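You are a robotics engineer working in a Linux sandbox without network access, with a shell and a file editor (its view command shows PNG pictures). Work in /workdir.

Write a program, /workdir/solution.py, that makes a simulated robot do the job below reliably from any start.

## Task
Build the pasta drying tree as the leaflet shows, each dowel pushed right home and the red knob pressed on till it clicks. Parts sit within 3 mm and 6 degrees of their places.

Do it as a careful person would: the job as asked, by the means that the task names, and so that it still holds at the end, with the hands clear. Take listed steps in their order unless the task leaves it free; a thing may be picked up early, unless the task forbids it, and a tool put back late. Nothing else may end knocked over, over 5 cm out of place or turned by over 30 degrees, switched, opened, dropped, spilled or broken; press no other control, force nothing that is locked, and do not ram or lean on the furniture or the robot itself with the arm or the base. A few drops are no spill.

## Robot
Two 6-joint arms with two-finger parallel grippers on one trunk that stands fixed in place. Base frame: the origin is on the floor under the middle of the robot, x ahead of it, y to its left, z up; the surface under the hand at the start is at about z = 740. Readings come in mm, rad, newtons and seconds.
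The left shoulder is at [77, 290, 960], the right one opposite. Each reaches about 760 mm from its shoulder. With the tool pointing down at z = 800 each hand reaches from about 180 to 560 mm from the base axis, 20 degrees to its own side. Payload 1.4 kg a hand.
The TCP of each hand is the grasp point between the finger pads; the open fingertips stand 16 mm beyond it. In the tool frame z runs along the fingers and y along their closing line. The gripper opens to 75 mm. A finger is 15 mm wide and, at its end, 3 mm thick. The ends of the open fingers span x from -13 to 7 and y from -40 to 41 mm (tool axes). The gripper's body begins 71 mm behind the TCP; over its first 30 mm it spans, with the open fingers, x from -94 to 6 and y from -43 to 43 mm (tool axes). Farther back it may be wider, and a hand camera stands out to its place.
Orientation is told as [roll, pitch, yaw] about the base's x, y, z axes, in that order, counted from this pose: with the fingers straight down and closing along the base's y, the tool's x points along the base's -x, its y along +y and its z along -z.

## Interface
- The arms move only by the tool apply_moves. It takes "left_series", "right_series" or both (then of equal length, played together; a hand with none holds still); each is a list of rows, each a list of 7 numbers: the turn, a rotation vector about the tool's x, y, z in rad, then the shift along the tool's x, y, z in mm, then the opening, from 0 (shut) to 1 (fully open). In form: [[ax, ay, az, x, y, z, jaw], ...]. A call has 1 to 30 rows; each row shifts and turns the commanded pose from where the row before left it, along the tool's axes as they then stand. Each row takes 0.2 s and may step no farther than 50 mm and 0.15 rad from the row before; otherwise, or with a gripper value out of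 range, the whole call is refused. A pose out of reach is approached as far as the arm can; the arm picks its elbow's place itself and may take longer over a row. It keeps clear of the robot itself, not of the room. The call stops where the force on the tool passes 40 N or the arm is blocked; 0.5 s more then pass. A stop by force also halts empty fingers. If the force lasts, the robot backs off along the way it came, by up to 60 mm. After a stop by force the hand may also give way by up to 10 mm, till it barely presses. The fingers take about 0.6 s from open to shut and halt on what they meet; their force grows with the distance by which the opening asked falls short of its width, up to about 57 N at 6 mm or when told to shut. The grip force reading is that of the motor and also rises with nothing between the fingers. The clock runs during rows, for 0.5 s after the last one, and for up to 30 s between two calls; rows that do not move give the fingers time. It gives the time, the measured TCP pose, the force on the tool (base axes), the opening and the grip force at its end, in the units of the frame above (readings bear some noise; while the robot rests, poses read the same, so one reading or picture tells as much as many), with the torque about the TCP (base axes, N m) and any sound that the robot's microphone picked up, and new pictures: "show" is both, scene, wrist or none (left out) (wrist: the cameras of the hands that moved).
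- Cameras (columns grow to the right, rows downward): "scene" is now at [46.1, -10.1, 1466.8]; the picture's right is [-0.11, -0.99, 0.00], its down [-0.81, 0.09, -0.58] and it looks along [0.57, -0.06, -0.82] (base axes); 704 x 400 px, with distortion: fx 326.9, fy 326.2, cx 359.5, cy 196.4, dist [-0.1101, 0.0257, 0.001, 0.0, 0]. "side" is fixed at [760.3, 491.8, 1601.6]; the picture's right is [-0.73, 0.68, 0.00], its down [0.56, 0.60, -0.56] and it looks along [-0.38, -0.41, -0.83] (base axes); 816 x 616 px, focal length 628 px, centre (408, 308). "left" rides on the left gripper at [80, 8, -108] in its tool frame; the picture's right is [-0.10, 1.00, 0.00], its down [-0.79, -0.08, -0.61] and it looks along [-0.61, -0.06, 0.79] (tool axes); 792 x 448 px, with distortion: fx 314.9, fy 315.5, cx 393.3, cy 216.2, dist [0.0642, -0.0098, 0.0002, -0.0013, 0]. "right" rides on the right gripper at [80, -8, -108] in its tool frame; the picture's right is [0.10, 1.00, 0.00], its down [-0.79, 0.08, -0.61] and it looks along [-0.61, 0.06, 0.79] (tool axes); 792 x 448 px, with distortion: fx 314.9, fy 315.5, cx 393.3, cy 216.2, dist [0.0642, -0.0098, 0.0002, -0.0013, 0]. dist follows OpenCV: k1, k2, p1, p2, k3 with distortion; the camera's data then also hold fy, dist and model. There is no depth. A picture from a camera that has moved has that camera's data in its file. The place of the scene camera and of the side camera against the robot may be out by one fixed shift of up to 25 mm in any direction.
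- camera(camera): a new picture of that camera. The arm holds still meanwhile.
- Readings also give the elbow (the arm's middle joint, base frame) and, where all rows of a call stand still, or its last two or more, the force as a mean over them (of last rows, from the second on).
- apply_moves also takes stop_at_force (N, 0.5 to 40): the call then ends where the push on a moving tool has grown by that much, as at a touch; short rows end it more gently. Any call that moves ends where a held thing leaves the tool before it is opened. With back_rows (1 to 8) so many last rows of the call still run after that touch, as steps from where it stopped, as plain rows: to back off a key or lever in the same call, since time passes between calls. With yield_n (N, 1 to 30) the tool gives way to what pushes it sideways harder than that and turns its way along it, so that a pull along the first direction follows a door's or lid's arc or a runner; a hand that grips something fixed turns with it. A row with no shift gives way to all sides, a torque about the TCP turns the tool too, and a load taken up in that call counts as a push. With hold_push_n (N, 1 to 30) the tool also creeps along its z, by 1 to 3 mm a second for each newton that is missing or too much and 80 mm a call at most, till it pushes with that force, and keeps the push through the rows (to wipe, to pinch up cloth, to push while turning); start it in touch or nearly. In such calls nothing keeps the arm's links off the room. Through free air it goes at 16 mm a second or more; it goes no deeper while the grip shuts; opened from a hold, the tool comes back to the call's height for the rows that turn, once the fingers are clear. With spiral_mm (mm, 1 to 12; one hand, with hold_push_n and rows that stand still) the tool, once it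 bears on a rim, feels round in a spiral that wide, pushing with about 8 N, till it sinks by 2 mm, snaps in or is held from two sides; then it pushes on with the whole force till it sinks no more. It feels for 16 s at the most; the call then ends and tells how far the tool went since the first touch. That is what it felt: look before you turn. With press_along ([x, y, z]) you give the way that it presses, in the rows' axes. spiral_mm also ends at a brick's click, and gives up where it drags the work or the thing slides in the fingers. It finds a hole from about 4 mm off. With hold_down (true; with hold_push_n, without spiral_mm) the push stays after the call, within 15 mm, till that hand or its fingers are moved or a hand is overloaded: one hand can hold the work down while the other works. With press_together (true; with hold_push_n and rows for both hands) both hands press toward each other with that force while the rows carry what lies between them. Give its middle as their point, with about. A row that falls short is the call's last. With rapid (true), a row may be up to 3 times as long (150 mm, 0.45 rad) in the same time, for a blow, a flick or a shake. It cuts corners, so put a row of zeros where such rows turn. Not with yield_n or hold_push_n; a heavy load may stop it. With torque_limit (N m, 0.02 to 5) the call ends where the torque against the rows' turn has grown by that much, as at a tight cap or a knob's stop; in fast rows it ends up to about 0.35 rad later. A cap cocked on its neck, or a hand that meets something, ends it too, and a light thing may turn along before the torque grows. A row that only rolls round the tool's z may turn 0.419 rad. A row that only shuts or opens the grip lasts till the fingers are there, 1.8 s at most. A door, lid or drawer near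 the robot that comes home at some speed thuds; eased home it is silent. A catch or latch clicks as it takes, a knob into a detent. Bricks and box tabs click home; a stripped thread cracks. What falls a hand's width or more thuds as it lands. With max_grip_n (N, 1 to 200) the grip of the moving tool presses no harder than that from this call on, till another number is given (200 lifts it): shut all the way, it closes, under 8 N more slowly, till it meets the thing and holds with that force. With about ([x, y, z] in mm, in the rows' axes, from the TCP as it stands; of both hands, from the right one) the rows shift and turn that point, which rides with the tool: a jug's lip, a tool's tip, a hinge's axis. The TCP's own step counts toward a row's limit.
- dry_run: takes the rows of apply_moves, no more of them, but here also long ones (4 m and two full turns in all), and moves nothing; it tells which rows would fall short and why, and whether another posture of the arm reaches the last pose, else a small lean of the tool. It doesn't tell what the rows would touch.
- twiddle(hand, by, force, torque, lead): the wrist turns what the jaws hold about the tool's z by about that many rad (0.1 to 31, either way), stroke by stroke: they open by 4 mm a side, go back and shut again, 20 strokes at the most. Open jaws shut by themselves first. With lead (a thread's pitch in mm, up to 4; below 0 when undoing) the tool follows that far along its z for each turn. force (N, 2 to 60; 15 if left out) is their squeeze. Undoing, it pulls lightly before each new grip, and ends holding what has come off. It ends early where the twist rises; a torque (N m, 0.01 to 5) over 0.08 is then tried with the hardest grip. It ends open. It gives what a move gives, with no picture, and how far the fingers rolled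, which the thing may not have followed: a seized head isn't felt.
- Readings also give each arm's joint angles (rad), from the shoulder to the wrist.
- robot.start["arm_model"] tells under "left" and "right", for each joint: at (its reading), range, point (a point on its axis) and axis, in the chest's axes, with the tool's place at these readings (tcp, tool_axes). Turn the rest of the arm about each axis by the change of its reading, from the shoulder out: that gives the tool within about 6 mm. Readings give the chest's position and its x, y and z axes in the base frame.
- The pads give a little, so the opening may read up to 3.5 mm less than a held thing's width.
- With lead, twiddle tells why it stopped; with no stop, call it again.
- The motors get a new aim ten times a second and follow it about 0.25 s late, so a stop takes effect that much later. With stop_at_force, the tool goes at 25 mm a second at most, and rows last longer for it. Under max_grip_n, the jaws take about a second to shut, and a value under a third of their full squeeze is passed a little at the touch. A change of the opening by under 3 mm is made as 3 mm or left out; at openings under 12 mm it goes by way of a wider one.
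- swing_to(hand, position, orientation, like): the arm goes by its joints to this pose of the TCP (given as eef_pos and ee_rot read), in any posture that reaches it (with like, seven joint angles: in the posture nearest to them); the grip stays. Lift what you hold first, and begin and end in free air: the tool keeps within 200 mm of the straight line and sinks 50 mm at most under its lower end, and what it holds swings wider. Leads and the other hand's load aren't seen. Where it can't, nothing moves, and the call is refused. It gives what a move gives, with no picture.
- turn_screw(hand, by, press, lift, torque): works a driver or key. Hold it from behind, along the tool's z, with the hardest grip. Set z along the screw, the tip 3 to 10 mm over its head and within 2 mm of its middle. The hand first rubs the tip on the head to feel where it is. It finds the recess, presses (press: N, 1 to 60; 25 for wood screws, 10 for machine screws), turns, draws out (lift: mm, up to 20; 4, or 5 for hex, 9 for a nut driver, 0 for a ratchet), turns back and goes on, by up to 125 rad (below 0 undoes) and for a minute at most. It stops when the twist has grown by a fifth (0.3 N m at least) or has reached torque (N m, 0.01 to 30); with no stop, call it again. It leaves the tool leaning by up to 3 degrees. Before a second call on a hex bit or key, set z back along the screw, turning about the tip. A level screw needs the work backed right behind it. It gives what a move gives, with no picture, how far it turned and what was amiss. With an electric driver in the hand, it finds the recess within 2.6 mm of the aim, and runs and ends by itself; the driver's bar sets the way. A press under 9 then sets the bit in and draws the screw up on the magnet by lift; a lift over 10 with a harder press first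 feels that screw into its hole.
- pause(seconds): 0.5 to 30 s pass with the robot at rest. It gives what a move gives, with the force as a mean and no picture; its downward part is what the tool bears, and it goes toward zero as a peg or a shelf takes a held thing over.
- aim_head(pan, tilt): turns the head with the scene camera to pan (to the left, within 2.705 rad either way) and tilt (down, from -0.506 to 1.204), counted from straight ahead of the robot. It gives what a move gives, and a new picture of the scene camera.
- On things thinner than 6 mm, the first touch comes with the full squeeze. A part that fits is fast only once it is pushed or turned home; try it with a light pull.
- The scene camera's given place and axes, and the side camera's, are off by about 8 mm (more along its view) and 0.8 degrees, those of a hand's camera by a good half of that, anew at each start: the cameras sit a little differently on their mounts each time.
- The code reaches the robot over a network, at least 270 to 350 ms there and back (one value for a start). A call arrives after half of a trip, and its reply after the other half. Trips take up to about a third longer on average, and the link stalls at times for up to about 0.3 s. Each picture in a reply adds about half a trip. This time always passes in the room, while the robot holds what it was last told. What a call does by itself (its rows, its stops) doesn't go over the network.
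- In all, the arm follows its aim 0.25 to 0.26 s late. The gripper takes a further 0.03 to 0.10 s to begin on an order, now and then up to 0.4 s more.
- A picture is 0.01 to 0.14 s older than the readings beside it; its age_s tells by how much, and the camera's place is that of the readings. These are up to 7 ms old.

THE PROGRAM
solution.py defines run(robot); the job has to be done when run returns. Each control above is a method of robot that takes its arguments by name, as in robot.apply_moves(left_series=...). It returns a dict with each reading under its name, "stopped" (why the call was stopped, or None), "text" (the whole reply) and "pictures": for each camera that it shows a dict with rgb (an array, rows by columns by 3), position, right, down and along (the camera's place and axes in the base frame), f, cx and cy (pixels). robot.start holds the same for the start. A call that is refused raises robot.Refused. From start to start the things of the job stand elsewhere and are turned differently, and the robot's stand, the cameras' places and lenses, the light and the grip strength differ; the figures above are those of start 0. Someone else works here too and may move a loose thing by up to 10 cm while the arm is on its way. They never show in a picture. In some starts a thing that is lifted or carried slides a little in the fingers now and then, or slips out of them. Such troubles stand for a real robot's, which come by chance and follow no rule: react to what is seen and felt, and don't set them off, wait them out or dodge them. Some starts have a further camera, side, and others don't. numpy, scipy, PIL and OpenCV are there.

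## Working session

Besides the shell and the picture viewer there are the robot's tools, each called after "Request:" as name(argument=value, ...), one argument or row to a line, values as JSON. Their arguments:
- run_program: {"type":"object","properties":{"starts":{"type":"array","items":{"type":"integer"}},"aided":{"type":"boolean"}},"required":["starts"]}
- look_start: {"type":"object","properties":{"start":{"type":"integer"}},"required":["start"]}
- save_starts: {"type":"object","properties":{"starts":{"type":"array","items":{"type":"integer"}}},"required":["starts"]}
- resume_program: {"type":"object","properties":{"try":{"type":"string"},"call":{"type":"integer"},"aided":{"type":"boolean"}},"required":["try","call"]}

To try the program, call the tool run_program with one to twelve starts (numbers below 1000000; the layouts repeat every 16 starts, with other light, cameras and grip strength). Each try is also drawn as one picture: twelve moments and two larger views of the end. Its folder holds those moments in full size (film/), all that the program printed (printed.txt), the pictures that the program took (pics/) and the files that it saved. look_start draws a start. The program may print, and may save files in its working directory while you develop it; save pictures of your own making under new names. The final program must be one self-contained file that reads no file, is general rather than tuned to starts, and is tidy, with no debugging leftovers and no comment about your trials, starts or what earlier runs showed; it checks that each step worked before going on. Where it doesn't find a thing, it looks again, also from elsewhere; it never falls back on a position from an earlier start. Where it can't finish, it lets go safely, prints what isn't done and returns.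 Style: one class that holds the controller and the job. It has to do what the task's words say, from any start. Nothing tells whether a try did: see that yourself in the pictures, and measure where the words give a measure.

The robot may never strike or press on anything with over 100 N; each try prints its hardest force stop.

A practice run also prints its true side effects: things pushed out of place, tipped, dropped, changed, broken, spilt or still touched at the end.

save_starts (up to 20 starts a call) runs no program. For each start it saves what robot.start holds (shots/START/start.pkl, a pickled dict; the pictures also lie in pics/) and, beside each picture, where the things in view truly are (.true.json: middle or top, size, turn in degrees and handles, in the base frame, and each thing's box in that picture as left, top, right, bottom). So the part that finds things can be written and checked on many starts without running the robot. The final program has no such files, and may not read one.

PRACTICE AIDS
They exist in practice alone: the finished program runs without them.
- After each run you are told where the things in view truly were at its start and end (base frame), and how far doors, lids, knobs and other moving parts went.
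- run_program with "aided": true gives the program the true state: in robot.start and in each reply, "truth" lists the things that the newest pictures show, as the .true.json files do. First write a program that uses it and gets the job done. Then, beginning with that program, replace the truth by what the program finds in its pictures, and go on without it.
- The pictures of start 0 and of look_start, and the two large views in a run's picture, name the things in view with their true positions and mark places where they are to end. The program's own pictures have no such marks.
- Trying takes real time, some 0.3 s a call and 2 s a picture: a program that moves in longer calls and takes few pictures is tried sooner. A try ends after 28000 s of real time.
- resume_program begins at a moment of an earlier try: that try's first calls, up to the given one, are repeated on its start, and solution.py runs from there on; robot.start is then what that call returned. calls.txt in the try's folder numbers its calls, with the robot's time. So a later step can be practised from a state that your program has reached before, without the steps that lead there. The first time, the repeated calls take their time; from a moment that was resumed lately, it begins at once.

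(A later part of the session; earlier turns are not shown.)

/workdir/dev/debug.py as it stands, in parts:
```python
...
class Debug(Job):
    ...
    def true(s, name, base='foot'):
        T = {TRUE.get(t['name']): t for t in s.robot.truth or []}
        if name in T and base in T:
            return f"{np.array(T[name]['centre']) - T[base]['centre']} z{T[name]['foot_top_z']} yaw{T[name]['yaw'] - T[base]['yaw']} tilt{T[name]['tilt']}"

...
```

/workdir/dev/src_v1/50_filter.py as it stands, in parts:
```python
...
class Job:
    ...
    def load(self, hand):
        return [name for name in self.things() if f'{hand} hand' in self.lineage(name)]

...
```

Request:
run_program(
  starts=[100,101,102,103,104,105,106,107,108,109,110,111],
  aided=false,
)

```text
start 100: the program ran to its end; ended at 1520 s after 862 calls; force stops 0; side effects: none; picture: runs/039_start100/film.png
truly, at the start (base frame, mm): pegged foot bar middle [643.0, -41.0, 768.0], turned 90.0 degrees; cross bar middle [238.0, 52.0, 755.0], turned -178.0 degrees; plain post middle [414.0, -80.0, 800.0], turned 30.0 degrees; drilled post middle [319.0, -350.0, 828.0], turned -95.0 degrees; dowel middle [216.0, 374.0, 761.0], turned -96.0 degrees; dowel middle [256.0, 370.0, 761.0], turned -96.0 degrees; dowel middle [295.0, 366.0, 761.0], turned -96.0 degrees; dowel middle [335.0, 362.0, 761.0], turned -96.0 degrees; dowel middle [375.0, 358.0, 761.0], turned -96.0 degrees; dowel middle [415.0, 354.0, 761.0], turned -96.0 degrees; dowel middle [455.0, 350.0, 761.0], turned -96.0 degrees; dowel middle [494.0, 346.0, 761.0], turned -96.0 degrees; top knob middle [301.0, -256.0, 758.0], turned -10.0 degrees; dowel rest middle [355.0, 360.0, 751.0], turned -96.0 degrees
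truly, at the end (base frame, mm): pegged foot bar middle [407.0, -34.0, 768.0], turned 64.0 degrees; cross bar middle [407.0, -34.0, 755.0], turned 65.0 degrees; plain post middle [407.0, -34.0, 830.0], turned 63.0 degrees; drilled post middle [407.0, -34.0, 953.0], turned -118.0 degrees; dowel middle [333.0, 6.0, 907.0], turned 151.0 degrees; dowel middle [327.0, -58.0, 922.0], turned -163.0 degrees; dowel middle [367.0, -108.0, 937.0], turned -119.0 degrees; dowel middle [431.0, -114.0, 952.0], turned -73.0 degrees; dowel middle [481.0, -74.0, 968.0], turned -29.0 degrees; dowel middle [488.0, -9.0, 983.0], turned 17.0 degrees; dowel middle [447.0, 40.0, 998.0], turned 61.0 degrees; dowel middle [384.0, 47.0, 1013.0], turned 106.0 degrees; top knob middle [407.0, -34.0, 1049.0], turned 5.0 degrees; dowel rest middle [357.0, 359.0, 751.0], turned -96.0 degrees
Trouble with dowel 1: the robot cut a move short

start 101: the program ran to its end; ended at 1328 s after 795 calls; force stops 0; side effects: none; picture: runs/039_start101/film.png
truly, at the start (base frame, mm): pegged foot bar middle [428.0, -106.0, 768.0], turned -83.0 degrees; cross bar middle [473.0, -514.0, 755.0], turned -83.0 degrees; plain post middle [284.0, -148.0, 800.0], turned 38.0 degrees; drilled post middle [519.0, -66.0, 828.0], turned -115.0 degrees; dowel middle [252.0, 282.0, 761.0], turned -90.0 degrees; dowel middle [292.0, 282.0, 761.0], turned -90.0 degrees; dowel middle [332.0, 282.0, 761.0], turned -90.0 degrees; dowel middle [372.0, 283.0, 761.0], turned -90.0 degrees; dowel middle [412.0, 283.0, 761.0], turned -90.0 degrees; dowel middle [452.0, 283.0, 761.0], turned -90.0 degrees; dowel middle [492.0, 284.0, 761.0], turned -90.0 degrees; dowel middle [532.0, 284.0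, 761.0], turned -90.0 degrees; top knob middle [230.0, -371.0, 758.0], turned -88.0 degrees; dowel rest middle [392.0, 283.0, 751.0], turned -90.0 degrees; leaflet middle [703.0, 183.0, 873.0], turned -101.0 degrees
truly, at the end (base frame, mm): pegged foot bar middle [402.0, -44.0, 768.0], turned -118.0 degrees; cross bar middle [402.0, -44.0, 755.0], turned 63.0 degrees; plain post middle [402.0, -44.0, 830.0], turned 61.0 degrees; drilled post middle [402.0, -44.0, 953.0], turned -120.0 degrees; dowel middle [329.0, -1.0, 907.0], turned -30.0 degrees; dowel middle [321.0, -66.0, 922.0], turned 15.0 degrees; dowel middle [359.0, -116.0, 938.0], turned 59.0 degrees; dowel middle [423.0, -125.0, 952.0], turned 105.0 degrees; dowel middle [475.0, -85.0, 967.0], turned 150.0 degrees; dowel middle [483.0, -22.0, 983.0], turned -165.0 degrees; dowel middle [444.0, 29.0, 998.0], turned -120.0 degrees; dowel middle [379.0, 37.0, 1013.0], turned -75.0 degrees; top knob middle [402.0, -44.0, 1049.0], turned 92.0 degrees; dowel rest middle [393.0, 283.0, 751.0], turned -90.0 degrees

start 102: the program ran to its end; ended at 1278 s after 746 calls; force stops 0; side effects: none; picture: runs/039_start102/film.png
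truly, at the start (base frame, mm): pegged foot bar middle [488.0, -121.0, 768.0], turned 106.0 degrees; cross bar middle [440.0, -501.0, 755.0], turned -94.0 degrees; plain post middle [641.0, -268.0, 800.0], turned 68.0 degrees; drilled post middle [457.0, -355.0, 828.0], turned -178.0 degrees; dowel middle [386.0, 144.0, 761.0], turned -75.0 degrees; dowel middle [424.0, 154.0, 761.0], turned -75.0 degrees; dowel middle [463.0, 164.0, 761.0], turned -75.0 degrees; dowel middle [502.0, 174.0, 761.0], turned -75.0 degrees; dowel middle [540.0, 185.0, 761.0], turned -75.0 degrees; dowel middle [579.0, 195.0, 761.0], turned -75.0 degrees; dowel middle [618.0, 205.0, 761.0], turned -75.0 degrees; dowel middle [657.0, 215.0, 761.0], turned -75.0 degrees; top knob middle [374.0, -306.0, 758.0], turned -54.0 degrees; dowel rest middle [521.0, 180.0, 751.0], turned -75.0 degrees
truly, at the end (base frame, mm): pegged foot bar middle [436.0, -98.0, 768.0], turned -119.0 degrees; cross bar middle [436.0, -98.0, 755.0], turned 62.0 degrees; plain post middle [436.0, -98.0, 830.0], turned -120.0 degrees; drilled post middle [437.0, -98.0, 953.0], turned -121.0 degrees; dowel middle [364.0, -55.0, 907.0], turned -31.0 degrees; dowel middle [354.0, -116.0, 922.0], turned 12.0 degrees; dowel middle [392.0, -170.0, 937.0], turned 58.0 degrees; dowel middle [458.0, -180.0, 952.0], turned 104.0 degrees; dowel middle [509.0, -140.0, 967.0], turned 150.0 degrees; dowel middle [518.0, -76.0, 982.0], turned -165.0 degrees; dowel middle [478.0, -25.0, 997.0], turned -120.0 degrees; dowel middle [416.0, -16.0, 1012.0], turned -76.0 degrees; top knob middle [437.0, -98.0, 1049.0], turned -14.0 degrees

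start 103: the program ran to its end; ended at 1398 s after 794 calls; force stops 0; side effects: none; picture: runs/039_start103/film.png
truly, at the start (base frame, mm): pegged foot bar middle [445.0, 172.0, 768.0], turned -161.0 degrees; cross bar middle [511.0, -222.0, 755.0], turned -117.0 degrees; plain post middle [289.0, 24.0, 800.0], turned -126.0 degrees; drilled post middle [235.0, -247.0, 828.0], turned -137.0 degrees; dowel middle [233.0, 371.0, 761.0], turned -94.0 degrees; dowel middle [272.0, 368.0, 761.0], turned -94.0 degrees; dowel middle [312.0, 366.0, 761.0], turned -94.0 degrees; dowel middle [352.0, 363.0, 761.0], turned -94.0 degrees; dowel middle [392.0, 360.0, 761.0], turned -94.0 degrees; dowel middle [432.0, 358.0, 761.0], turned -94.0 degrees; dowel middle [472.0, 355.0, 761.0], turned -94.0 degrees; dowel middle [512.0, 353.0, 761.0], turned -94.0 degrees; top knob middle [360.0, -371.0, 758.0], turned 38.0 degrees; dowel rest middle [372.0, 362.0, 751.0], turned -94.0 degrees; leaflet middle [726.0, 240.0, 873.0], turned -82.0 degrees
truly, at the end (base frame, mm): pegged foot bar middle [390.0, -42.0, 768.0], turned -118.0 degrees; cross bar middle [390.0, -42.0, 755.0], turned 63.0 degrees; plain post middle [390.0, -42.0, 830.0], turned -119.0 degrees; drilled post middle [390.0, -42.0, 953.0], turned -120.0 degrees; dowel middle [317.0, 0.0, 907.0], turned 150.0 degrees; dowel middle [309.0, -63.0, 922.0], turned -165.0 degrees; dowel middle [348.0, -114.0, 937.0], turned -120.0 degrees; dowel middle [412.0, -123.0, 953.0], turned -75.0 degrees; dowel middle [463.0, -83.0, 968.0], turned -30.0 degrees; dowel middle [471.0, -20.0, 983.0], turned 15.0 degrees; dowel middle [432.0, 31.0, 999.0], turned 60.0 degrees; dowel middle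 [368.0, 40.0, 1013.0], turned 105.0 degrees; top knob middle [390.0, -42.0, 1049.0], turned 83.0 degrees; dowel rest middle [370.0, 362.0, 751.0], turned -94.0 degrees
Trouble with the foot bar: stopped in row 2 (left hand): the held thing left the tool; the commanded pose is now the measured one

start 104: the program ran to its end; ended at 1322 s after 720 calls; force stops 0; side effects: none; picture: runs/039_start104/film.png
truly, at the start (base frame, mm): pegged foot bar middle [345.0, 106.0, 768.0], turned -87.0 degrees; cross bar middle [452.0, -124.0, 755.0], turned -95.0 degrees; plain post middle [239.0, 40.0, 800.0], turned 87.0 degrees; drilled post middle [442.0, -274.0, 828.0], turned -148.0 degrees; dowel middle [254.0, 418.0, 761.0], turned -90.0 degrees; dowel middle [294.0, 418.0, 761.0], turned -90.0 degrees; dowel middle [334.0, 418.0, 761.0], turned -90.0 degrees; dowel middle [374.0, 418.0, 761.0], turned -90.0 degrees; dowel middle [414.0, 419.0, 761.0], turned -90.0 degrees; dowel middle [454.0, 419.0, 761.0], turned -90.0 degrees; dowel middle [494.0, 419.0, 761.0], turned -90.0 degrees; dowel middle [534.0, 420.0, 761.0], turned -90.0 degrees; top knob middle [222.0, -304.0, 758.0], turned -100.0 degrees; dowel rest middle [394.0, 419.0, 751.0], turned -90.0 degrees
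truly, at the end (base frame, mm): pegged foot bar middle [406.0, -35.0, 768.0], turned -116.0 degrees; cross bar middle [406.0, -35.0, 755.0], turned 64.0 degrees; plain post middle [406.0, -35.0, 830.0], turned 63.0 degrees; drilled post middle [406.0, -35.0, 953.0], turned -118.0 degrees; dowel middle [331.0, 4.0, 907.0], turned 153.0 degrees; dowel middle [326.0, -60.0, 922.0], turned -162.0 degrees; dowel middle [368.0, -110.0, 937.0], turned -117.0 degrees; dowel middle [432.0, -115.0, 952.0], turned -72.0 degrees; dowel middle [481.0, -73.0, 967.0], turned -27.0 degrees; dowel middle [487.0, -11.0, 983.0], turned 16.0 degrees; dowel middle [446.0, 39.0, 999.0], turned 62.0 degrees; dowel middle [382.0, 46.0, 1014.0], turned 107.0 degrees; top knob middle [406.0, -35.0, 1049.0], turned 173.0 degrees; dowel rest middle [392.0, 419.0, 751.0], turned -90.0 degrees

start 105: the program ran to its end; ended at 1514 s after 811 calls; force stops 0; side effects: none; picture: runs/039_start105/film.png
truly, at the start (base frame, mm): pegged foot bar middle [490.0, 253.0, 768.0], turned 176.0 degrees; cross bar middle [713.0, 8.0, 755.0], turned -1.0 degrees; plain post middle [473.0, -77.0, 800.0], turned 16.0 degrees; drilled post middle [556.0, 20.0, 828.0], turned 64.0 degrees; dowel middle [376.0, 413.0, 761.0], turned -93.0 degrees; dowel middle [416.0, 411.0, 761.0], turned -93.0 degrees; dowel middle [456.0, 409.0, 761.0], turned -93.0 degrees; dowel middle [496.0, 407.0, 761.0], turned -93.0 degrees; dowel middle [536.0, 405.0, 761.0], turned -93.0 degrees; dowel middle [576.0, 404.0, 761.0], turned -93.0 degrees; dowel middle [616.0, 402.0, 761.0], turned -93.0 degrees; dowel middle [656.0, 400.0, 761.0], turned -93.0 degrees; top knob middle [353.0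, 1.0, 758.0], turned -107.0 degrees; dowel rest middle [516.0, 406.0, 751.0], turned -93.0 degrees
truly, at the end (base frame, mm): pegged foot bar middle [433.0, -44.0, 768.0], turned -117.0 degrees; cross bar middle [433.0, -44.0, 755.0], turned 64.0 degrees; plain post middle [433.0, -44.0, 830.0], turned -117.0 degrees; drilled post middle [433.0, -44.0, 953.0], turned -118.0 degrees; dowel middle [359.0, -4.0, 907.0], turned 152.0 degrees; dowel middle [353.0, -70.0, 922.0], turned -162.0 degrees; dowel middle [394.0, -119.0, 937.0], turned -117.0 degrees; dowel middle [458.0, -124.0, 952.0], turned -72.0 degrees; dowel middle [507.0, -84.0, 968.0], turned -28.0 degrees; dowel middle [513.0, -19.0, 982.0], turned 17.0 degrees; dowel middle [473.0, 30.0, 998.0], turned 61.0 degrees; dowel middle [410.0, 37.0, 1012.0], turned 105.0 degrees; top knob middle [433.0, -44.0, 1049.0], turned -111.0 degrees; dowel rest middle [522.0, 406.0, 751.0], turned -92.0 degrees; ribbed roller middle [337.0, -835.0, 766.0], turned -90.0 degrees

start 106: the program ran to its end; ended at 1503 s after 831 calls; force stops 0; side effects: none; picture: runs/039_start106/film.png
truly, at the start (base frame, mm): pegged foot bar middle [610.0, 108.0, 768.0], turned -162.0 degrees; cross bar middle [456.0, -114.0, 755.0], turned -153.0 degrees; plain post middle [400.0, 165.0, 800.0], turned -64.0 degrees; drilled post middle [269.0, -208.0, 828.0], turned -80.0 degrees; dowel middle [325.0, 392.0, 761.0], turned -103.0 degrees; dowel middle [364.0, 382.0, 761.0], turned -103.0 degrees; dowel middle [403.0, 373.0, 761.0], turned -103.0 degrees; dowel middle [442.0, 364.0, 761.0], turned -103.0 degrees; dowel middle [481.0, 355.0, 761.0], turned -103.0 degrees; dowel middle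 [520.0, 345.0, 761.0], turned -103.0 degrees; dowel middle [559.0, 336.0, 761.0], turned -103.0 degrees; dowel middle [597.0, 327.0, 761.0], turned -103.0 degrees; top knob middle [364.0, -323.0, 758.0], turned -161.0 degrees; dowel rest middle [461.0, 359.0, 751.0], turned -103.0 degrees
truly, at the end (base frame, mm): pegged foot bar middle [404.0, -39.0, 768.0], turned 60.0 degrees; cross bar middle [404.0, -39.0, 755.0], turned 60.0 degrees; plain post middle [404.0, -39.0, 830.0], turned -121.0 degrees; drilled post middle [404.0, -39.0, 953.0], turned -123.0 degrees; dowel middle [333.0, 5.0, 907.0], turned 148.0 degrees; dowel middle [322.0, -59.0, 922.0], turned -167.0 degrees; dowel middle [360.0, -111.0, 937.0], turned -122.0 degrees; dowel middle [424.0, -121.0, 952.0], turned -77.0 degrees; dowel middle [476.0, -83.0, 967.0], turned -31.0 degrees; dowel middle [486.0, -21.0, 983.0], turned 13.0 degrees; dowel middle [449.0, 31.0, 998.0], turned 58.0 degrees; dowel middle [386.0, 43.0, 1013.0], turned 103.0 degrees; top knob middle [404.0, -39.0, 1049.0], turned -131.0 degrees; dowel rest middle [461.0, 359.0, 751.0], turned -103.0 degrees; ribbed roller middle [287.0, -785.0, 766.0], turned -90.0 degrees; smooth roller middle [352.0, -785.0, 766.0], turned -90.0 degrees

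start 107: the program ran to its end; ended at 1392 s after 783 calls; force stops 0; side effects: none; picture: runs/039_start107/film.png
truly, at the start (base frame, mm): pegged foot bar middle [585.0, -194.0, 768.0], turned -6.0 degrees; cross bar middle [304.0, -257.0, 755.0], turned -171.0 degrees; plain post middle [407.0, -93.0, 800.0], turned 93.0 degrees; drilled post middle [565.0, -70.0, 828.0], turned -4.0 degrees; dowel middle [335.0, 422.0, 761.0], turned -110.0 degrees; dowel middle [372.0, 409.0, 761.0], turned -110.0 degrees; dowel middle [410.0, 395.0, 761.0], turned -110.0 degrees; dowel middle [447.0, 381.0, 761.0], turned -110.0 degrees; dowel middle [485.0, 368.0, 761.0], turned -110.0 degrees; dowel middle [523.0, 354.0, 761.0], turned -110.0 degrees; dowel middle [560.0, 340.0, 761.0], turned -110.0 degrees; dowel middle [598.0, 327.0, 761.0], turned -110.0 degrees; top knob middle [431.0, -295.0, 758.0], turned 6.0 degrees; dowel rest middle [466.0, 374.0, 751.0], turned -110.0 degrees
truly, at the end (base frame, mm): pegged foot bar middle [404.0, -42.0, 768.0], turned -119.0 degrees; cross bar middle [404.0, -42.0, 755.0], turned 62.0 degrees; plain post middle [404.0, -42.0, 830.0], turned 60.0 degrees; drilled post middle [404.0, -42.0, 953.0], turned -122.0 degrees; dowel middle [332.0, 3.0, 907.0], turned 148.0 degrees; dowel middle [322.0, -63.0, 922.0], turned -165.0 degrees; dowel middle [361.0, -114.0, 937.0], turned -120.0 degrees; dowel middle [425.0, -123.0, 952.0], turned -75.0 degrees; dowel middle [477.0, -84.0, 967.0], turned -30.0 degrees; dowel middle [485.0, -20.0, 982.0], turned 15.0 degrees; dowel middle [446.0, 31.0, 997.0], turned 60.0 degrees; dowel middle [384.0, 40.0, 1014.0], turned 104.0 degrees; top knob middle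 [404.0, -42.0, 1049.0], turned 77.0 degrees; dowel rest middle [462.0, 376.0, 751.0], turned -110.0 degrees

start 108: the program ran to its end; ended at 1374 s after 793 calls; force stops 0; side effects: none; picture: runs/039_start108/film.png
truly, at the start (base frame, mm): pegged foot bar middle [382.0, 135.0, 768.0], turned 135.0 degrees; cross bar middle [582.0, -138.0, 755.0], turned 176.0 degrees; plain post middle [240.0, -167.0, 800.0], turned -77.0 degrees; drilled post middle [303.0, -93.0, 828.0], turned -100.0 degrees; dowel middle [278.0, 427.0, 761.0], turned -104.0 degrees; dowel middle [317.0, 417.0, 761.0], turned -104.0 degrees; dowel middle [356.0, 407.0, 761.0], turned -104.0 degrees; dowel middle [395.0, 398.0, 761.0], turned -104.0 degrees; dowel middle [433.0, 388.0, 761.0], turned -104.0 degrees; dowel middle [472.0, 378.0, 761.0], turned -104.0 degrees; dowel middle [511.0, 368.0, 761.0], turned -104.0 degrees; dowel middle [550.0, 358.0, 761.0], turned -104.0 degrees; top knob middle [411.0, -214.0, 758.0], turned -150.0 degrees; dowel rest middle [414.0, 393.0, 751.0], turned -104.0 degrees; leaflet middle [715.0, 295.0, 873.0], turned -93.0 degrees
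truly, at the end (base frame, mm): pegged foot bar middle [388.0, -41.0, 768.0], turned 61.0 degrees; cross bar middle [388.0, -41.0, 755.0], turned 62.0 degrees; plain post middle [388.0, -41.0, 830.0], turned -120.0 degrees; drilled post middle [389.0, -41.0, 953.0], turned -122.0 degrees; dowel middle [316.0, 2.0, 907.0], turned 149.0 degrees; dowel middle [307.0, -62.0, 922.0], turned -166.0 degrees; dowel middle [346.0, -113.0, 937.0], turned -121.0 degrees; dowel middle [410.0, -122.0, 952.0], turned -75.0 degrees; dowel middle [461.0, -83.0, 967.0], turned -30.0 degrees; dowel middle [470.0, -20.0, 982.0], turned 15.0 degrees; dowel middle [433.0, 30.0, 999.0], turned 58.0 degrees; dowel middle [369.0, 41.0, 1014.0], turned 103.0 degrees; top knob middle [389.0, -41.0, 1049.0], turned -150.0 degrees; dowel rest middle [411.0, 394.0, 751.0], turned -104.0 degrees

start 109: the program ran to its end; ended at 1461 s after 772 calls; force stops 0; side effects: none; picture: runs/039_start109/film.png
truly, at the start (base frame, mm): pegged foot bar middle [446.0, 132.0, 768.0], turned -158.0 degrees; cross bar middle [232.0, 102.0, 755.0], turned -172.0 degrees; plain post middle [350.0, -288.0, 800.0], turned 79.0 degrees; drilled post middle [421.0, -121.0, 828.0], turned 178.0 degrees; dowel middle [239.0, 438.0, 761.0], turned -85.0 degrees; dowel middle [279.0, 442.0, 761.0], turned -85.0 degrees; dowel middle [319.0, 446.0, 761.0], turned -85.0 degrees; dowel middle [359.0, 449.0, 761.0], turned -85.0 degrees; dowel middle [398.0, 453.0, 761.0], turned -85.0 degrees; dowel middle [438.0, 457.0, 761.0], turned -85.0 degrees; dowel middle [478.0, 460.0, 761.0], turned -85.0 degrees; dowel middle [518.0, 464.0, 761.0], turned -85.0 degrees; top knob middle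 [279.0, -185.0, 758.0], turned -66.0 degrees; dowel rest middle [378.0, 451.0, 751.0], turned -85.0 degrees
truly, at the end (base frame, mm): pegged foot bar middle [392.0, -44.0, 768.0], turned -120.0 degrees; cross bar middle [392.0, -44.0, 755.0], turned -119.0 degrees; plain post middle [392.0, -44.0, 830.0], turned 60.0 degrees; drilled post middle [392.0, -44.0, 953.0], turned -122.0 degrees; dowel middle [320.0, -1.0, 907.0], turned 149.0 degrees; dowel middle [311.0, -65.0, 922.0], turned -165.0 degrees; dowel middle [349.0, -116.0, 937.0], turned -121.0 degrees; dowel middle [413.0, -125.0, 952.0], turned -75.0 degrees; dowel middle [465.0, -87.0, 967.0], turned -30.0 degrees; dowel middle [474.0, -23.0, 982.0], turned 15.0 degrees; dowel middle [436.0, 28.0, 998.0], turned 58.0 degrees; dowel middle [373.0, 38.0, 1014.0], turned 103.0 degrees; top knob middle [392.0, -44.0, 1049.0], turned -114.0 degrees; dowel rest middle [377.0, 451.0, 751.0], turned -85.0 degrees; ribbed roller middle [237.0, -835.0, 766.0], turned -90.0 degrees; smooth roller middle [302.0, -835.0, 766.0], turned -90.0 degrees
Trouble with the knob: the knob is not where it was

start 110: the program ran to its end; ended at 1533 s after 799 calls; force stops 0; side effects: none; picture: runs/039_start110/film.png
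truly, at the start (base frame, mm): pegged foot bar middle [416.0, -83.0, 768.0], turned -149.0 degrees; cross bar middle [695.0, -25.0, 755.0], turned 39.0 degrees; plain post middle [376.0, -235.0, 800.0], turned 158.0 degrees; drilled post middle [581.0, -225.0, 828.0], turned -35.0 degrees; dowel middle [363.0, 466.0, 761.0], turned -101.0 degrees; dowel middle [403.0, 458.0, 761.0], turned -101.0 degrees; dowel middle [442.0, 451.0, 761.0], turned -101.0 degrees; dowel middle [481.0, 443.0, 761.0], turned -101.0 degrees; dowel middle [520.0, 435.0, 761.0], turned -101.0 degrees; dowel middle [560.0, 427.0, 761.0], turned -101.0 degrees; dowel middle [599.0, 420.0, 761.0], turned -101.0 degrees; dowel middle [638.0, 412.0, 761.0], turned -101.0 degrees; top knob middle [441.0, -403.0, 758.0], turned -134.0 degrees; dowel rest middle [501.0, 439.0, 751.0], turned -101.0 degrees
truly, at the end (base frame, mm): pegged foot bar middle [407.0, -53.0, 768.0], turned 60.0 degrees; cross bar middle [407.0, -53.0, 755.0], turned -119.0 degrees; plain post middle [407.0, -53.0, 830.0], turned 59.0 degrees; drilled post middle [407.0, -53.0, 953.0], turned -122.0 degrees; dowel middle [335.0, -10.0, 907.0], turned 149.0 degrees; dowel middle [326.0, -74.0, 922.0], turned -166.0 degrees; dowel middle [365.0, -126.0, 937.0], turned -120.0 degrees; dowel middle [428.0, -135.0, 952.0], turned -75.0 degrees; dowel middle [480.0, -96.0, 967.0], turned -30.0 degrees; dowel middle [489.0, -33.0, 982.0], turned 14.0 degrees; dowel middle [451.0, 18.0, 998.0], turned 58.0 degrees; dowel middle [387.0, 28.0, 1013.0], turned 103.0 degrees; top knob middle [407.0, -53.0, 1049.0], turned -76.0 degrees; dowel rest middle [501.0, 439.0, 751.0], turned -101.0 degrees; ribbed roller middle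 [337.0, -835.0, 766.0], turned -90.0 degrees
Trouble with the cross bar: the cross bar is not where it was
Trouble with the cross bar: stopped in row 7 (left hand): the held thing left the tool; the commanded pose is now the measured one

start 111: the program ran to its end; ended at 1481 s after 816 calls; force stops 0; side effects: none; picture: runs/039_start111/film.png
truly, at the start (base frame, mm): pegged foot bar middle [544.0, -7.0, 768.0], turned 5.0 degrees; cross bar middle [313.0, 97.0, 755.0], turned -179.0 degrees; plain post middle [405.0, -103.0, 800.0], turned -32.0 degrees; drilled post middle [241.0, -149.0, 828.0], turned 12.0 degrees; dowel middle [249.0, 500.0, 761.0], turned -101.0 degrees; dowel middle [288.0, 493.0, 761.0], turned -101.0 degrees; dowel middle [328.0, 486.0, 761.0], turned -101.0 degrees; dowel middle [367.0, 478.0, 761.0], turned -101.0 degrees; dowel middle [406.0, 471.0, 761.0], turned -101.0 degrees; dowel middle [446.0, 463.0, 761.0], turned -101.0 degrees; dowel middle [485.0, 456.0, 761.0], turned -101.0 degrees; dowel middle [524.0, 449.0, 761.0], turned -101.0 degrees; top knob middle [309.0, -200.0, 758.0], turned 113.0 degrees; dowel rest middle [387.0, 475.0, 751.0], turned -101.0 degrees
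truly, at the end (base frame, mm): pegged foot bar middle [395.0, -42.0, 768.0], turned -119.0 degrees; cross bar middle [395.0, -43.0, 755.0], turned 61.0 degrees; plain post middle [395.0, -42.0, 830.0], turned -120.0 degrees; drilled post middle [395.0, -42.0, 953.0], turned -121.0 degrees; dowel middle [323.0, 1.0, 907.0], turned 149.0 degrees; dowel middle [313.0, -61.0, 922.0], turned -167.0 degrees; dowel middle [350.0, -113.0, 937.0], turned -123.0 degrees; dowel middle [413.0, -124.0, 952.0], turned -78.0 degrees; dowel middle [468.0, -84.0, 967.0], turned -29.0 degrees; dowel middle [476.0, -20.0, 982.0], turned 16.0 degrees; dowel middle [438.0, 30.0, 998.0], turned 59.0 degrees; dowel middle [375.0, 39.0, 1014.0], turned 104.0 degrees; top knob middle [395.0, -42.0, 1049.0], turned 175.0 degrees; dowel rest middle [386.0, 475.0, 751.0], turned -100.0 degrees; ribbed roller middle [237.0, -835.0, 766.0], turned -90.0 degrees; smooth roller middle [302.0, -835.0, 766.0], turned -90.0 degrees
Trouble with the cross bar: the hand does not get to the cross bar
```

```bash
cd /workdir/dev; rm -rf src_v5; cp -r src src_v5; cp ../solution.py solution_v5.py; ls ../runs/039_start100; for s in 100 103 109 110 111; do echo == $s; cat ../runs/039_start$s/printed.txt; done; grep -c . ../runs/039_start100/calls.txt; tail -3 ../runs/039_start100/calls.txt
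```

```text
calls.txt
film
film.png
pics
printed.txt
solution.py
== 100
Trouble with dowel 1: the robot cut a move short
== 103
Trouble with the foot bar: stopped in row 2 (left hand): the held thing left the tool; the commanded pose is now the measured one
== 109
Trouble with the knob: the knob is not where it was
== 110
Trouble with the cross bar: the cross bar is not where it was
Trouble with the cross bar: stopped in row 7 (left hand): the held thing left the tool; the commanded pose is now the measured one
== 111
Trouble with the cross bar: the hand does not get to the cross bar
862
860 1513.3 s apply_moves
861 1515.9 s apply_moves
862 1519.9 s apply_moves
```

View /workdir/runs/039_start110/film.png

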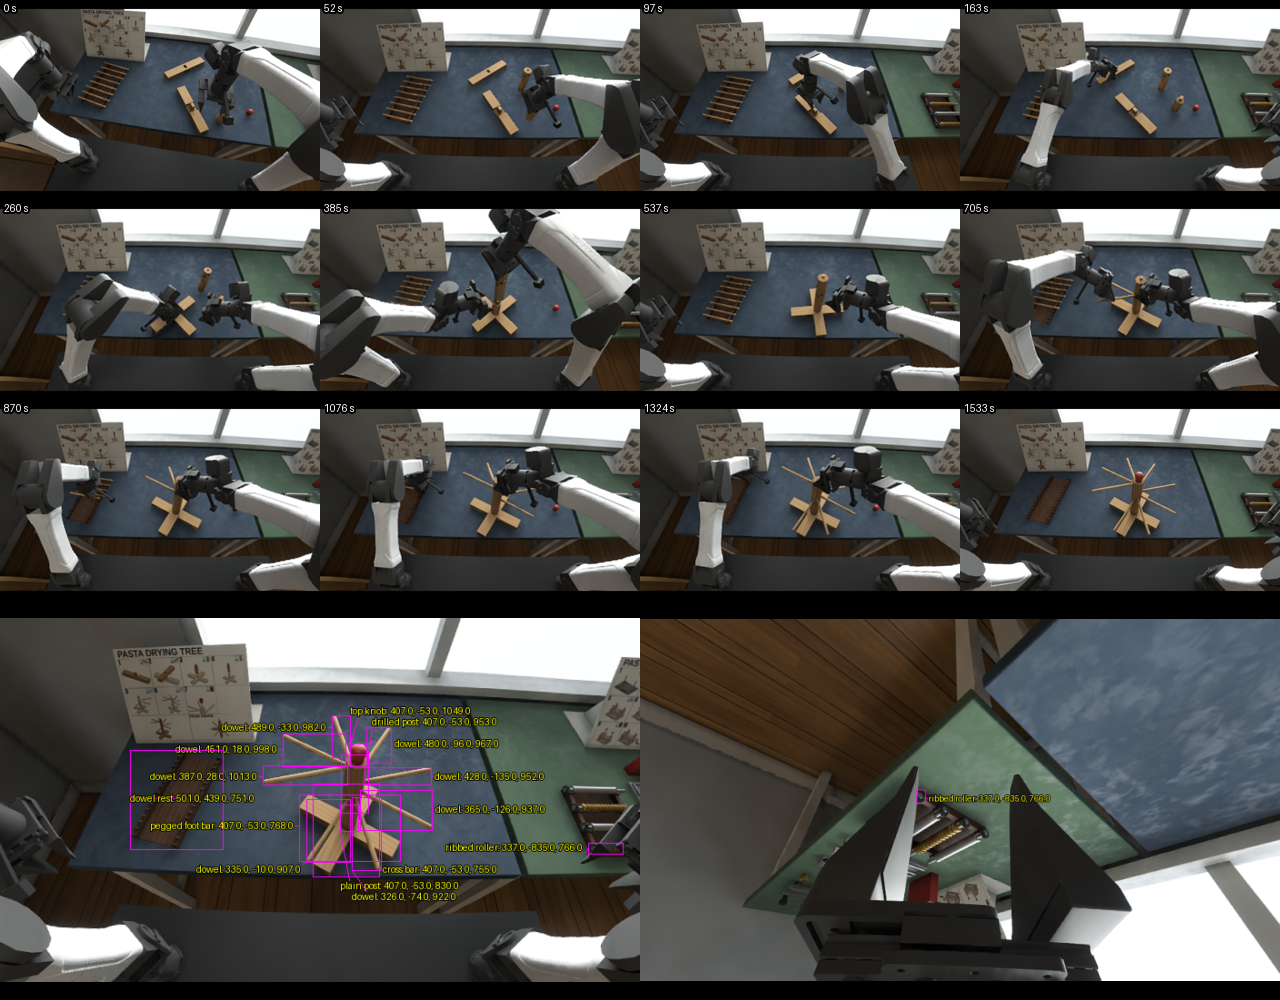

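```bash
cd /workdir/dev; cat > /tmp/meas.py <<'E'
import numpy as np
D={100:((407,-34),[(333,6,907),(327,-58,922),(367,-108,937),(431,-114,952),(481,-74,968),(488,-9,983),(447,40,998),(384,47,1013)]),
101:((402,-44),[(329,-1,907),(321,-66,922),(359,-116,938),(423,-125,952),(475,-85,967),(483,-22,983),(444,29,998),(379,37,1013)]),
102:((437,-98),[(364,-55,907),(354,-116,922),(392,-170,937),(458,-180,952),(509,-140,967),(518,-76,982),(478,-25,997),(416,-16,1012)]),
103:((390,-42),[(317,0,907),(309,-63,922),(348,-114,937),(412,-123,953),(463,-83,968),(471,-20,983),(432,31,999),(368,40,1013)]),
104:((406,-35),[(331,4,907),(326,-60,922),(368,-110,937),(432,-115,952),(481,-73,967),(487,-11,983),(446,39,999),(382,46,1014)]),
105:((433,-44),[(359,-4,907),(353,-70,922),(394,-119,937),(458,-124,952),(507,-84,968),(513,-19,982),(473,30,998),(410,37,1012)]),
106:((404,-39),[(333,5,907),(322,-59,922),(360,-111,937),(424,-121,952),(476,-83,967),(486,-21,983),(449,31,998),(386,43,1013)]),
107:((404,-42),[(332,3,907),(322,-63,922),(361,-114,937),(425,-123,952),(477,-84,967),(485,-20,982),(446,31,997),(384,40,1014)]),
108:((389,-41),[(316,2,907),(307,-62,922),(346,-113,937),(410,-122,952),(461,-83,967),(470,-20,982),(433,30,999),(369,41,1014)]),
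109:((392,-44),[(320,-1,907),(311,-65,922),(349,-116,937),(413,-125,952),(465,-87,967),(474,-23,982),(436,28,998),(373,38,1014)]),
110:((407,-53),[(335,-10,907),(326,-74,922),(365,-126,937),(428,-135,952),(480,-96,967),(489,-33,982),(451,18,998),(387,28,1013)]),
111:((395,-42),[(323,1,907),(313,-61,922),(350,-113,937),(413,-124,952),(468,-84,967),(476,-20,982),(438,30,998),(375,39,1014)])}
for s,(c,d) in D.items():
    d=np.array(d,float); print(s,np.linalg.norm(d[:,:2]-c,axis=1).round(1), (d[:,2]-(910+15*np.arange(8))))
E
python3 /tmp/meas.py; ls ../runs/039_start103/pics | head -60 | tr '\n' ' '
```

```text
100 [84.1 83.5 84.1 83.5 84.1 84.8 84.1 84.2] [-3. -3. -3. -3. -2. -2. -2. -2.]
101 [84.7 83.9 83.9 83.7 83.7 83.9 84.2 84.2] [-3. -3. -2. -3. -3. -2. -2. -2.]
102 [84.7 84.9 84.9 84.6 83.4 83.9 83.7 84.6] [-3. -3. -3. -3. -3. -3. -3. -3.]
103 [84.2 83.7 83.4 83.9 83.7 83.9 84.2 84.9] [-3. -3. -3. -2. -2. -2. -1. -2.]
104 [84.5 83.8 84.1 84.1 84.1 84.5 84.1 84.5] [-3. -3. -3. -3. -3. -2. -1. -1.]
105 [84.1 84.1 84.5 83.8 84.1 83.8 84.1 84.2] [-3. -3. -3. -3. -2. -3. -2. -3.]
106 [83.5 84.4 84.4 84.4 84.4 84.  83.2 84. ] [-3. -3. -3. -3. -3. -2. -2. -2.]
107 [84.9 84.6 83.9 83.7 84.2 83.9 84.2 84.4] [-3. -3. -3. -3. -3. -3. -3. -1.]
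108 [84.7 84.6 83.9 83.7 83.4 83.7 83.5 84.4] [-3. -3. -3. -3. -3. -3. -1. -1.]
109 [83.9 83.7 83.9 83.7 84.7 84.6 84.4 84.2] [-3. -3. -3. -3. -3. -3. -2. -1.]
110 [83.9 83.7 84.2 84.6 84.7 84.4 83.5 83.4] [-3. -3. -3. -3. -3. -3. -2. -2.]
111 [83.9 84.2 84.1 84.  84.2 83.9 83.9 83.4] [-3. -3. -3. -3. -3. -3. -2. -1.]
000_left.json 000_left.png 000_right.json 000_right.png 000_scene.json 000_scene.png 000_side.json 000_side.png 002_left.json 002_left.png 005_left.json 005_left.png 007_right.json 007_right.png 010_right.json 010_right.png 011_scene.json 011_scene.png 012_scene.json 012_scene.png 015_left.json 015_left.png 017_left.json 017_left.png 023_right.json 023_right.png 025_right.json 025_right.png 031_right.json 031_right.png 035_right.json 035_right.png 042_right.json 042_right.png 046_right.json 046_right.png 052_left.json 052_left.png 054_left.json 054_left.png 070_scene.json 070_scene.png 072_left.json 072_left.png 075_left.json 075_left.png 077_left.json 077_left.png 084_left.json 084_left.png 087_left.json 087_left.png 092_left.json 092_left.png 096_left.json 096_left.png 097_scene.json 097_scene.png 101_right.json 101_right.png 
```

```bash
cd /workdir/dev; cat debug.py; ls ../runs | tr '\n' ' '; ls ../runs/037_start0* 2>/dev/null | head -20
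```

```text
import pickle, time, traceback, resource
np.set_printoptions(precision=2, suppress=True, linewidth=200)
TRUE = {'pegged foot bar': 'foot', 'cross bar': 'cross', 'plain post': 'plain', 'drilled post': 'drilled', 'top knob': 'knob'}


class Spy:
    def __init__(s, robot, job):
        s.robot, s.job, s.start, s.calls, s.Refused, s.pics = robot, job, robot.start, 0, robot.Refused, []
        s.truth, s.clock = robot.start.get('truth'), 0

    def __getattr__(s, name):
        def call(**k):
            r = getattr(s.robot, name)(**k)
            s.calls += 1
            s.clock = r.get('clock', s.clock)
            if r.get('truth'):
                s.truth = r['truth']
            for cam, p in r.get('pictures', {}).items():
                s.pics.append((s.calls, cam))
                if False:
                    pickle.dump(dict(picture=p, truth=r.get('truth'), state=s.job.state()), open(f'pic_{s.job.base + s.calls:04d}_{cam}.pkl', 'wb'))
            if r.get('stopped') or any(w in r.get('text', '').lower() for w in ('sound', 'click', 'thud', 'heard', 'short')):
                s.job.note('TEXT', [l for l in r['text'].split('\n') if not l.startswith(('left_', 'right_', 'chest', 'head', 'clock', 'left joints', 'right joints'))])
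            return r
        return call


class Debug(Job):
    def __init__(s, robot, path=None):
        s.file, s.base = open('notes.txt', 'w'), 0
        if path:
            s.robot = Spy(robot, s); s.restore('/workdir/runs/' + path)
        else:
            super().__init__(Spy(robot, s))

    def state(s):
        return {k: v for k, v in s.__dict__.items() if k not in ('robot', 'file', 'recover', 'steps')}

    def checkpoint(s, tag):
        if not hasattr(s, 'aim'): return
        state = s.state(); state['base'] = s.base + s.robot.calls
        pickle.dump(state, open(f'state_{state["base"]:04d}.pkl', 'wb'))
        s.note('CHECKPOINT', tag)

    def restore(s, path):
        s.__dict__.update(pickle.load(open(path, 'rb')))

    def note(s, *a):
        print(f'[{s.base + s.robot.calls} {s.robot.clock:.0f}s]', *a, file=s.file, flush=True)

    def support(s, name, sights):
        v = s.sup[name] = super().support(name, sights)
        return v

    def see(s, views, names=None):
        t = time.time(); s.sup = {}
        n = s.base + s.robot.calls; s.count = s.count + 1 if s.__dict__.get('seen_at') == n else 1; s.seen_at = n
        packed = [{**vars(v), 'tone': None, 'image': cv2.imencode('.png', np.clip(v.image + 0.5, 0, 255).astype(np.uint8), [16, 1])[1]} for v in views]
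        pickle.dump(dict(state=s.state(), views=packed, names=names, truth=s.robot.truth), open(f'see_{n:04d}_{s.count}.pkl', 'wb'))
        seen = super().see(views, names)
        s.note('see', ''.join(v.camera[0] for v in views), ' '.join(f'{n.replace("dowel ", "d")}={100*v:.0f}' for n, v in sorted(s.sup.items())),
               'MISSED' * any(v <= FOUND for v in seen.values()), *[n.replace('dowel ', 'd') for n in seen if seen[n] <= FOUND], f'{time.time() - t:.1f}s')
        return seen

    def follow(s, names, *cameras):
        s.asked = names; before = {n: s.values[n] for n in names}
        missing = super().follow(names, *cameras); s.asked = None
        for n in names:
            d = twist_of(inverse(before[n]) @ s.values[n])
            if length(d * (1, 1, 1, 80, 80, 0)) > 5 and s.parents[n]:
                s.note('SLID', n, d[:3].round(1), np.degrees(d[3:]).round(1), f'{s.sup.get(n, -1):.2f}')
        return missing

    def refit(s, name, views):
        s.merits = []; t = time.time(); v = super().refit(name, views)
        s.note('refit', name, f'{v:.2f} merit', ' '.join(f'{100*m:.0f}' for m in s.merits), f'{time.time() - t:.1f}s')
        return v

    def merit(s, sights):
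        s.merits.append(Job.merit(sights)); return s.merits[-1]

    def tow(s, name):
        s.note('TOW', name); super().tow(name); s.note('true', [t for t in s.robot.truth or [] if TRUE.get(t['name']) == name])

    def miss(s, name, base, place):
        m = super().miss(name, base, place)
        if name in DOWELS:
            R = (s.pose(base) @ place)[:3, :3]; U = np.c_[Z, np.cross(R[:, 2], Z), R[:, 2]].T @ R
        else:
            U = np.eye(3)
        text = f'miss {name} {(U @ m[:3]).round(1)} {np.degrees(U @ m[3:]).round(1)}'
        if text != s.__dict__.get('said'):
            s.note(text); s.said = text
        return m

    def attempt(s, label, step):
        s.note('STEP', label); s.checkpoint(label); t = time.time()
        def traced(f):
            def g():
                try:
                    f()
                except Exception as e:
                    s.fails = s.__dict__.get('fails', 0) + 1
                    s.note('FAIL', label, repr(e), ' < '.join(f'{x.name}:{x.lineno}' for x in traceback.extract_tb(e.__traceback__)[:0:-1][:7]))
                    s.checkpoint('failed')
                    if s.fails > MAXFAIL or not isinstance(e, RuntimeError):
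                        raise SystemExit
                    raise
            return g
        s.recover = traced(lambda: Job.recover(s))
        ok = super().attempt(label, traced(step))
        del s.recover
        s.note('DONE', label, ok, f'{time.time() - t:.0f}s real', f'{time.process_time():.0f}s cpu', f'{resource.getrusage(0).ru_maxrss // 1024}MB')
        return ok

    def take_hold(s, name, plan):
        g = plan.grip
        d = f'p{np.degrees(np.arcsin(-g[2,2])):.0f}@{g[2,3]:.0f}' if name in DOWELS else f'p{np.degrees(np.arccos(-g[2,2])):.0f} {g[:3,3].round()}'
        s.note('GRIP', name, plan.hand, d, f'cost {plan.cost:.1f}')
        super().take_hold(name, plan)
        s.note('gap', s.gap[plan.hand])

    def lean(s, postures, point, forces):
        super().lean(postures, point, forces)
        if any(length(f) for f in forces.values()):
            s.note('lean', ' '.join(f'{h} {length(f):.0f} felt {s.force[h] @ unit(f + 1e-9):.0f} err {np.abs(s.aim[h] - s.joints[h]).max():.2f}' for h, f in forces.items()))

    def feel(s, name, base):
        z = super().feel(name, base)
        s.note('true', s.depth(name, base))
        return z

    def depth(s, name, base):
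        T = s.robot.truth or []
        post = [t for t in T if t['name'] == 'drilled post']
        if name in DOWELS and post:
            mine = carry(s.pose(name), DOWEL.middle)
            d = min((t for t in T if t['name'] == 'dowel'), key=lambda t: length(t['centre'] - mine), default=None)
            return d and f"r {length((np.array(d['centre']) - post[0]['centre'])[:2]):.1f} tilt {d['tilt']} post {post[0]['centre']} {post[0]['tilt']}"
        return s.true(name, base)

    def true(s, name, base='foot'):
        T = {TRUE.get(t['name']): t for t in s.robot.truth or []}
        if name in T and base in T:
            return f"{np.array(T[name]['centre']) - T[base]['centre']} z{T[name]['foot_top_z']} yaw{T[name]['yaw'] - T[base]['yaw']} tilt{T[name]['tilt']}"

    def errors(s):
        out = []
        for t in s.robot.truth or []:
            name = TRUE.get(t['name'])
            if name in s.things():
                P = s.pose(name); c = carry(P, np.array([0, 0, t['size'][2] / 2]))
                out.append(f"{name} {c - t['centre']} {wrapped(np.degrees(heading(P[:3, 0])) - t['yaw'], 360 if name == 'drilled' else 180):.1f} tilt{t['tilt']}")
        s.note('errors', ' | '.join(out))


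exec(open('/workdir/dev/script.py').read())
037_start15 037_start17 037_start19 037_start23 037_start24 037_start25 037_start27 037_start29 037_start3 037_start31 037_start34 037_start4 038_start0 038_start1 038_start10 038_start11 038_start12 038_start13 038_start14 038_start2 038_start5 038_start6 038_start7 038_start8 039_start100 039_start101 039_start102 039_start103 039_start104 039_start105 039_start106 039_start107 039_start108 039_start109 039_start110 039_start111 
```

```bash
cd /workdir; ls shots | tr '\n' ' '; ls shots/0 shots/0/pics; python3 -c "
import json
d=json.load(open('shots/0/pics/000_scene.true.json'))
print(json.dumps(d)[:2500])"
```

```text
0 1 10 11 12 13 14 15 2 20 29 3 36 4 45 5 6 7 8 9 shots/0:
pics
start.pkl

shots/0/pics:
000_left.json
000_left.png
000_left.true.json
000_right.json
000_right.png
000_right.true.json
000_scene.json
000_scene.png
000_scene.true.json
000_side.json
000_side.png
000_side.true.json
{"time_s": 0.0, "things": [{"name": "pegged foot bar", "centre": [366.0, -9.0, 768.0], "size": [280.0, 50.0, 56.0], "yaw": 108.0, "tilt": 0, "foot_top_z": [740.0, 796.0], "box": [273, 222, 395, 289]}, {"name": "cross bar", "centre": [535.0, -22.0, 755.0], "size": [50.0, 280.0, 30.0], "yaw": -167.0, "tilt": 0, "foot_top_z": [740.0, 770.0], "box": [287, 175, 384, 220]}, {"name": "plain post", "centre": [387.0, -403.0, 800.0], "size": [40.0, 40.0, 121.0], "yaw": 62.0, "tilt": 0, "foot_top_z": [740.0, 861.0], "box": [485, 202, 517, 240]}, {"name": "drilled post", "centre": [453.0, -247.0, 828.0], "size": [40.0, 40.0, 177.0], "yaw": -32.0, "tilt": 0, "foot_top_z": [740.0, 917.0], "box": [418, 167, 451, 219]}, {"name": "dowel", "centre": [279.0, 247.0, 761.0], "size": [190.0, 10.0, 10.0], "yaw": -74.0, "tilt": 0, "foot_top_z": [756.0, 766.0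], "box": [174, 282, 264, 323]}, {"name": "dowel", "centre": [317.0, 259.0, 761.0], "size": [190.0, 10.0, 10.0], "yaw": -74.0, "tilt": 0, "foot_top_z": [756.0, 766.0], "box": [172, 266, 259, 305]}, {"name": "dowel", "centre": [356.0, 270.0, 761.0], "size": [190.0, 10.0, 10.0], "yaw": -74.0, "tilt": 0, "foot_top_z": [756.0, 766.0], "box": [171, 251, 255, 287]}, {"name": "dowel", "centre": [394.0, 281.0, 761.0], "size": [190.0, 10.0, 10.0], "yaw": -74.0, "tilt": 0, "foot_top_z": [756.0, 766.0], "box": [169, 237, 251, 271]}, {"name": "dowel", "centre": [433.0, 292.0, 761.0], "size": [190.0, 10.0, 10.0], "yaw": -74.0, "tilt": 0, "foot_top_z": [756.0, 766.0], "box": [168, 224, 248, 256]}, {"name": "dowel", "centre": [471.0, 304.0, 761.0], "size": [190.0, 10.0, 10.0], "yaw": -74.0, "tilt": 0, "foot_top_z": [756.0, 766.0], "box": [166, 224, 205, 241]}, {"name": "dowel", "centre": [509.0, 315.0, 761.0], "size": [190.0, 10.0, 10.0], "yaw": -74.0, "tilt": 0, "foot_top_z": [756.0, 766.0], "box": [165, 211, 203, 228]}, {"name": "dowel", "centre": [548.0, 326.0, 761.0], "size": [190.0, 10.0, 10.0], "yaw": -74.0, "tilt": 0, "foot_top_z": [756.0, 766.0], "box": [164, 197, 206, 215]}, {"name": "top knob", "centre": [312.0, -445.0, 758.0], "size": [31.0, 31.0, 37.0], "yaw": -168.0, "tilt": 0, "foot_top_z": [740.0, 777.0], "box": [515, 246, 530, 262]}, {"name": "dowel rest", "centre": [413.0, 287.0, 751.0], "size": [144.0, 308.0, 23.0], "yaw": -74.0, "tilt": 0, "foot_top_z": [740.0, 763.0], "box": [173, 202, 257, 324]}]}
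```

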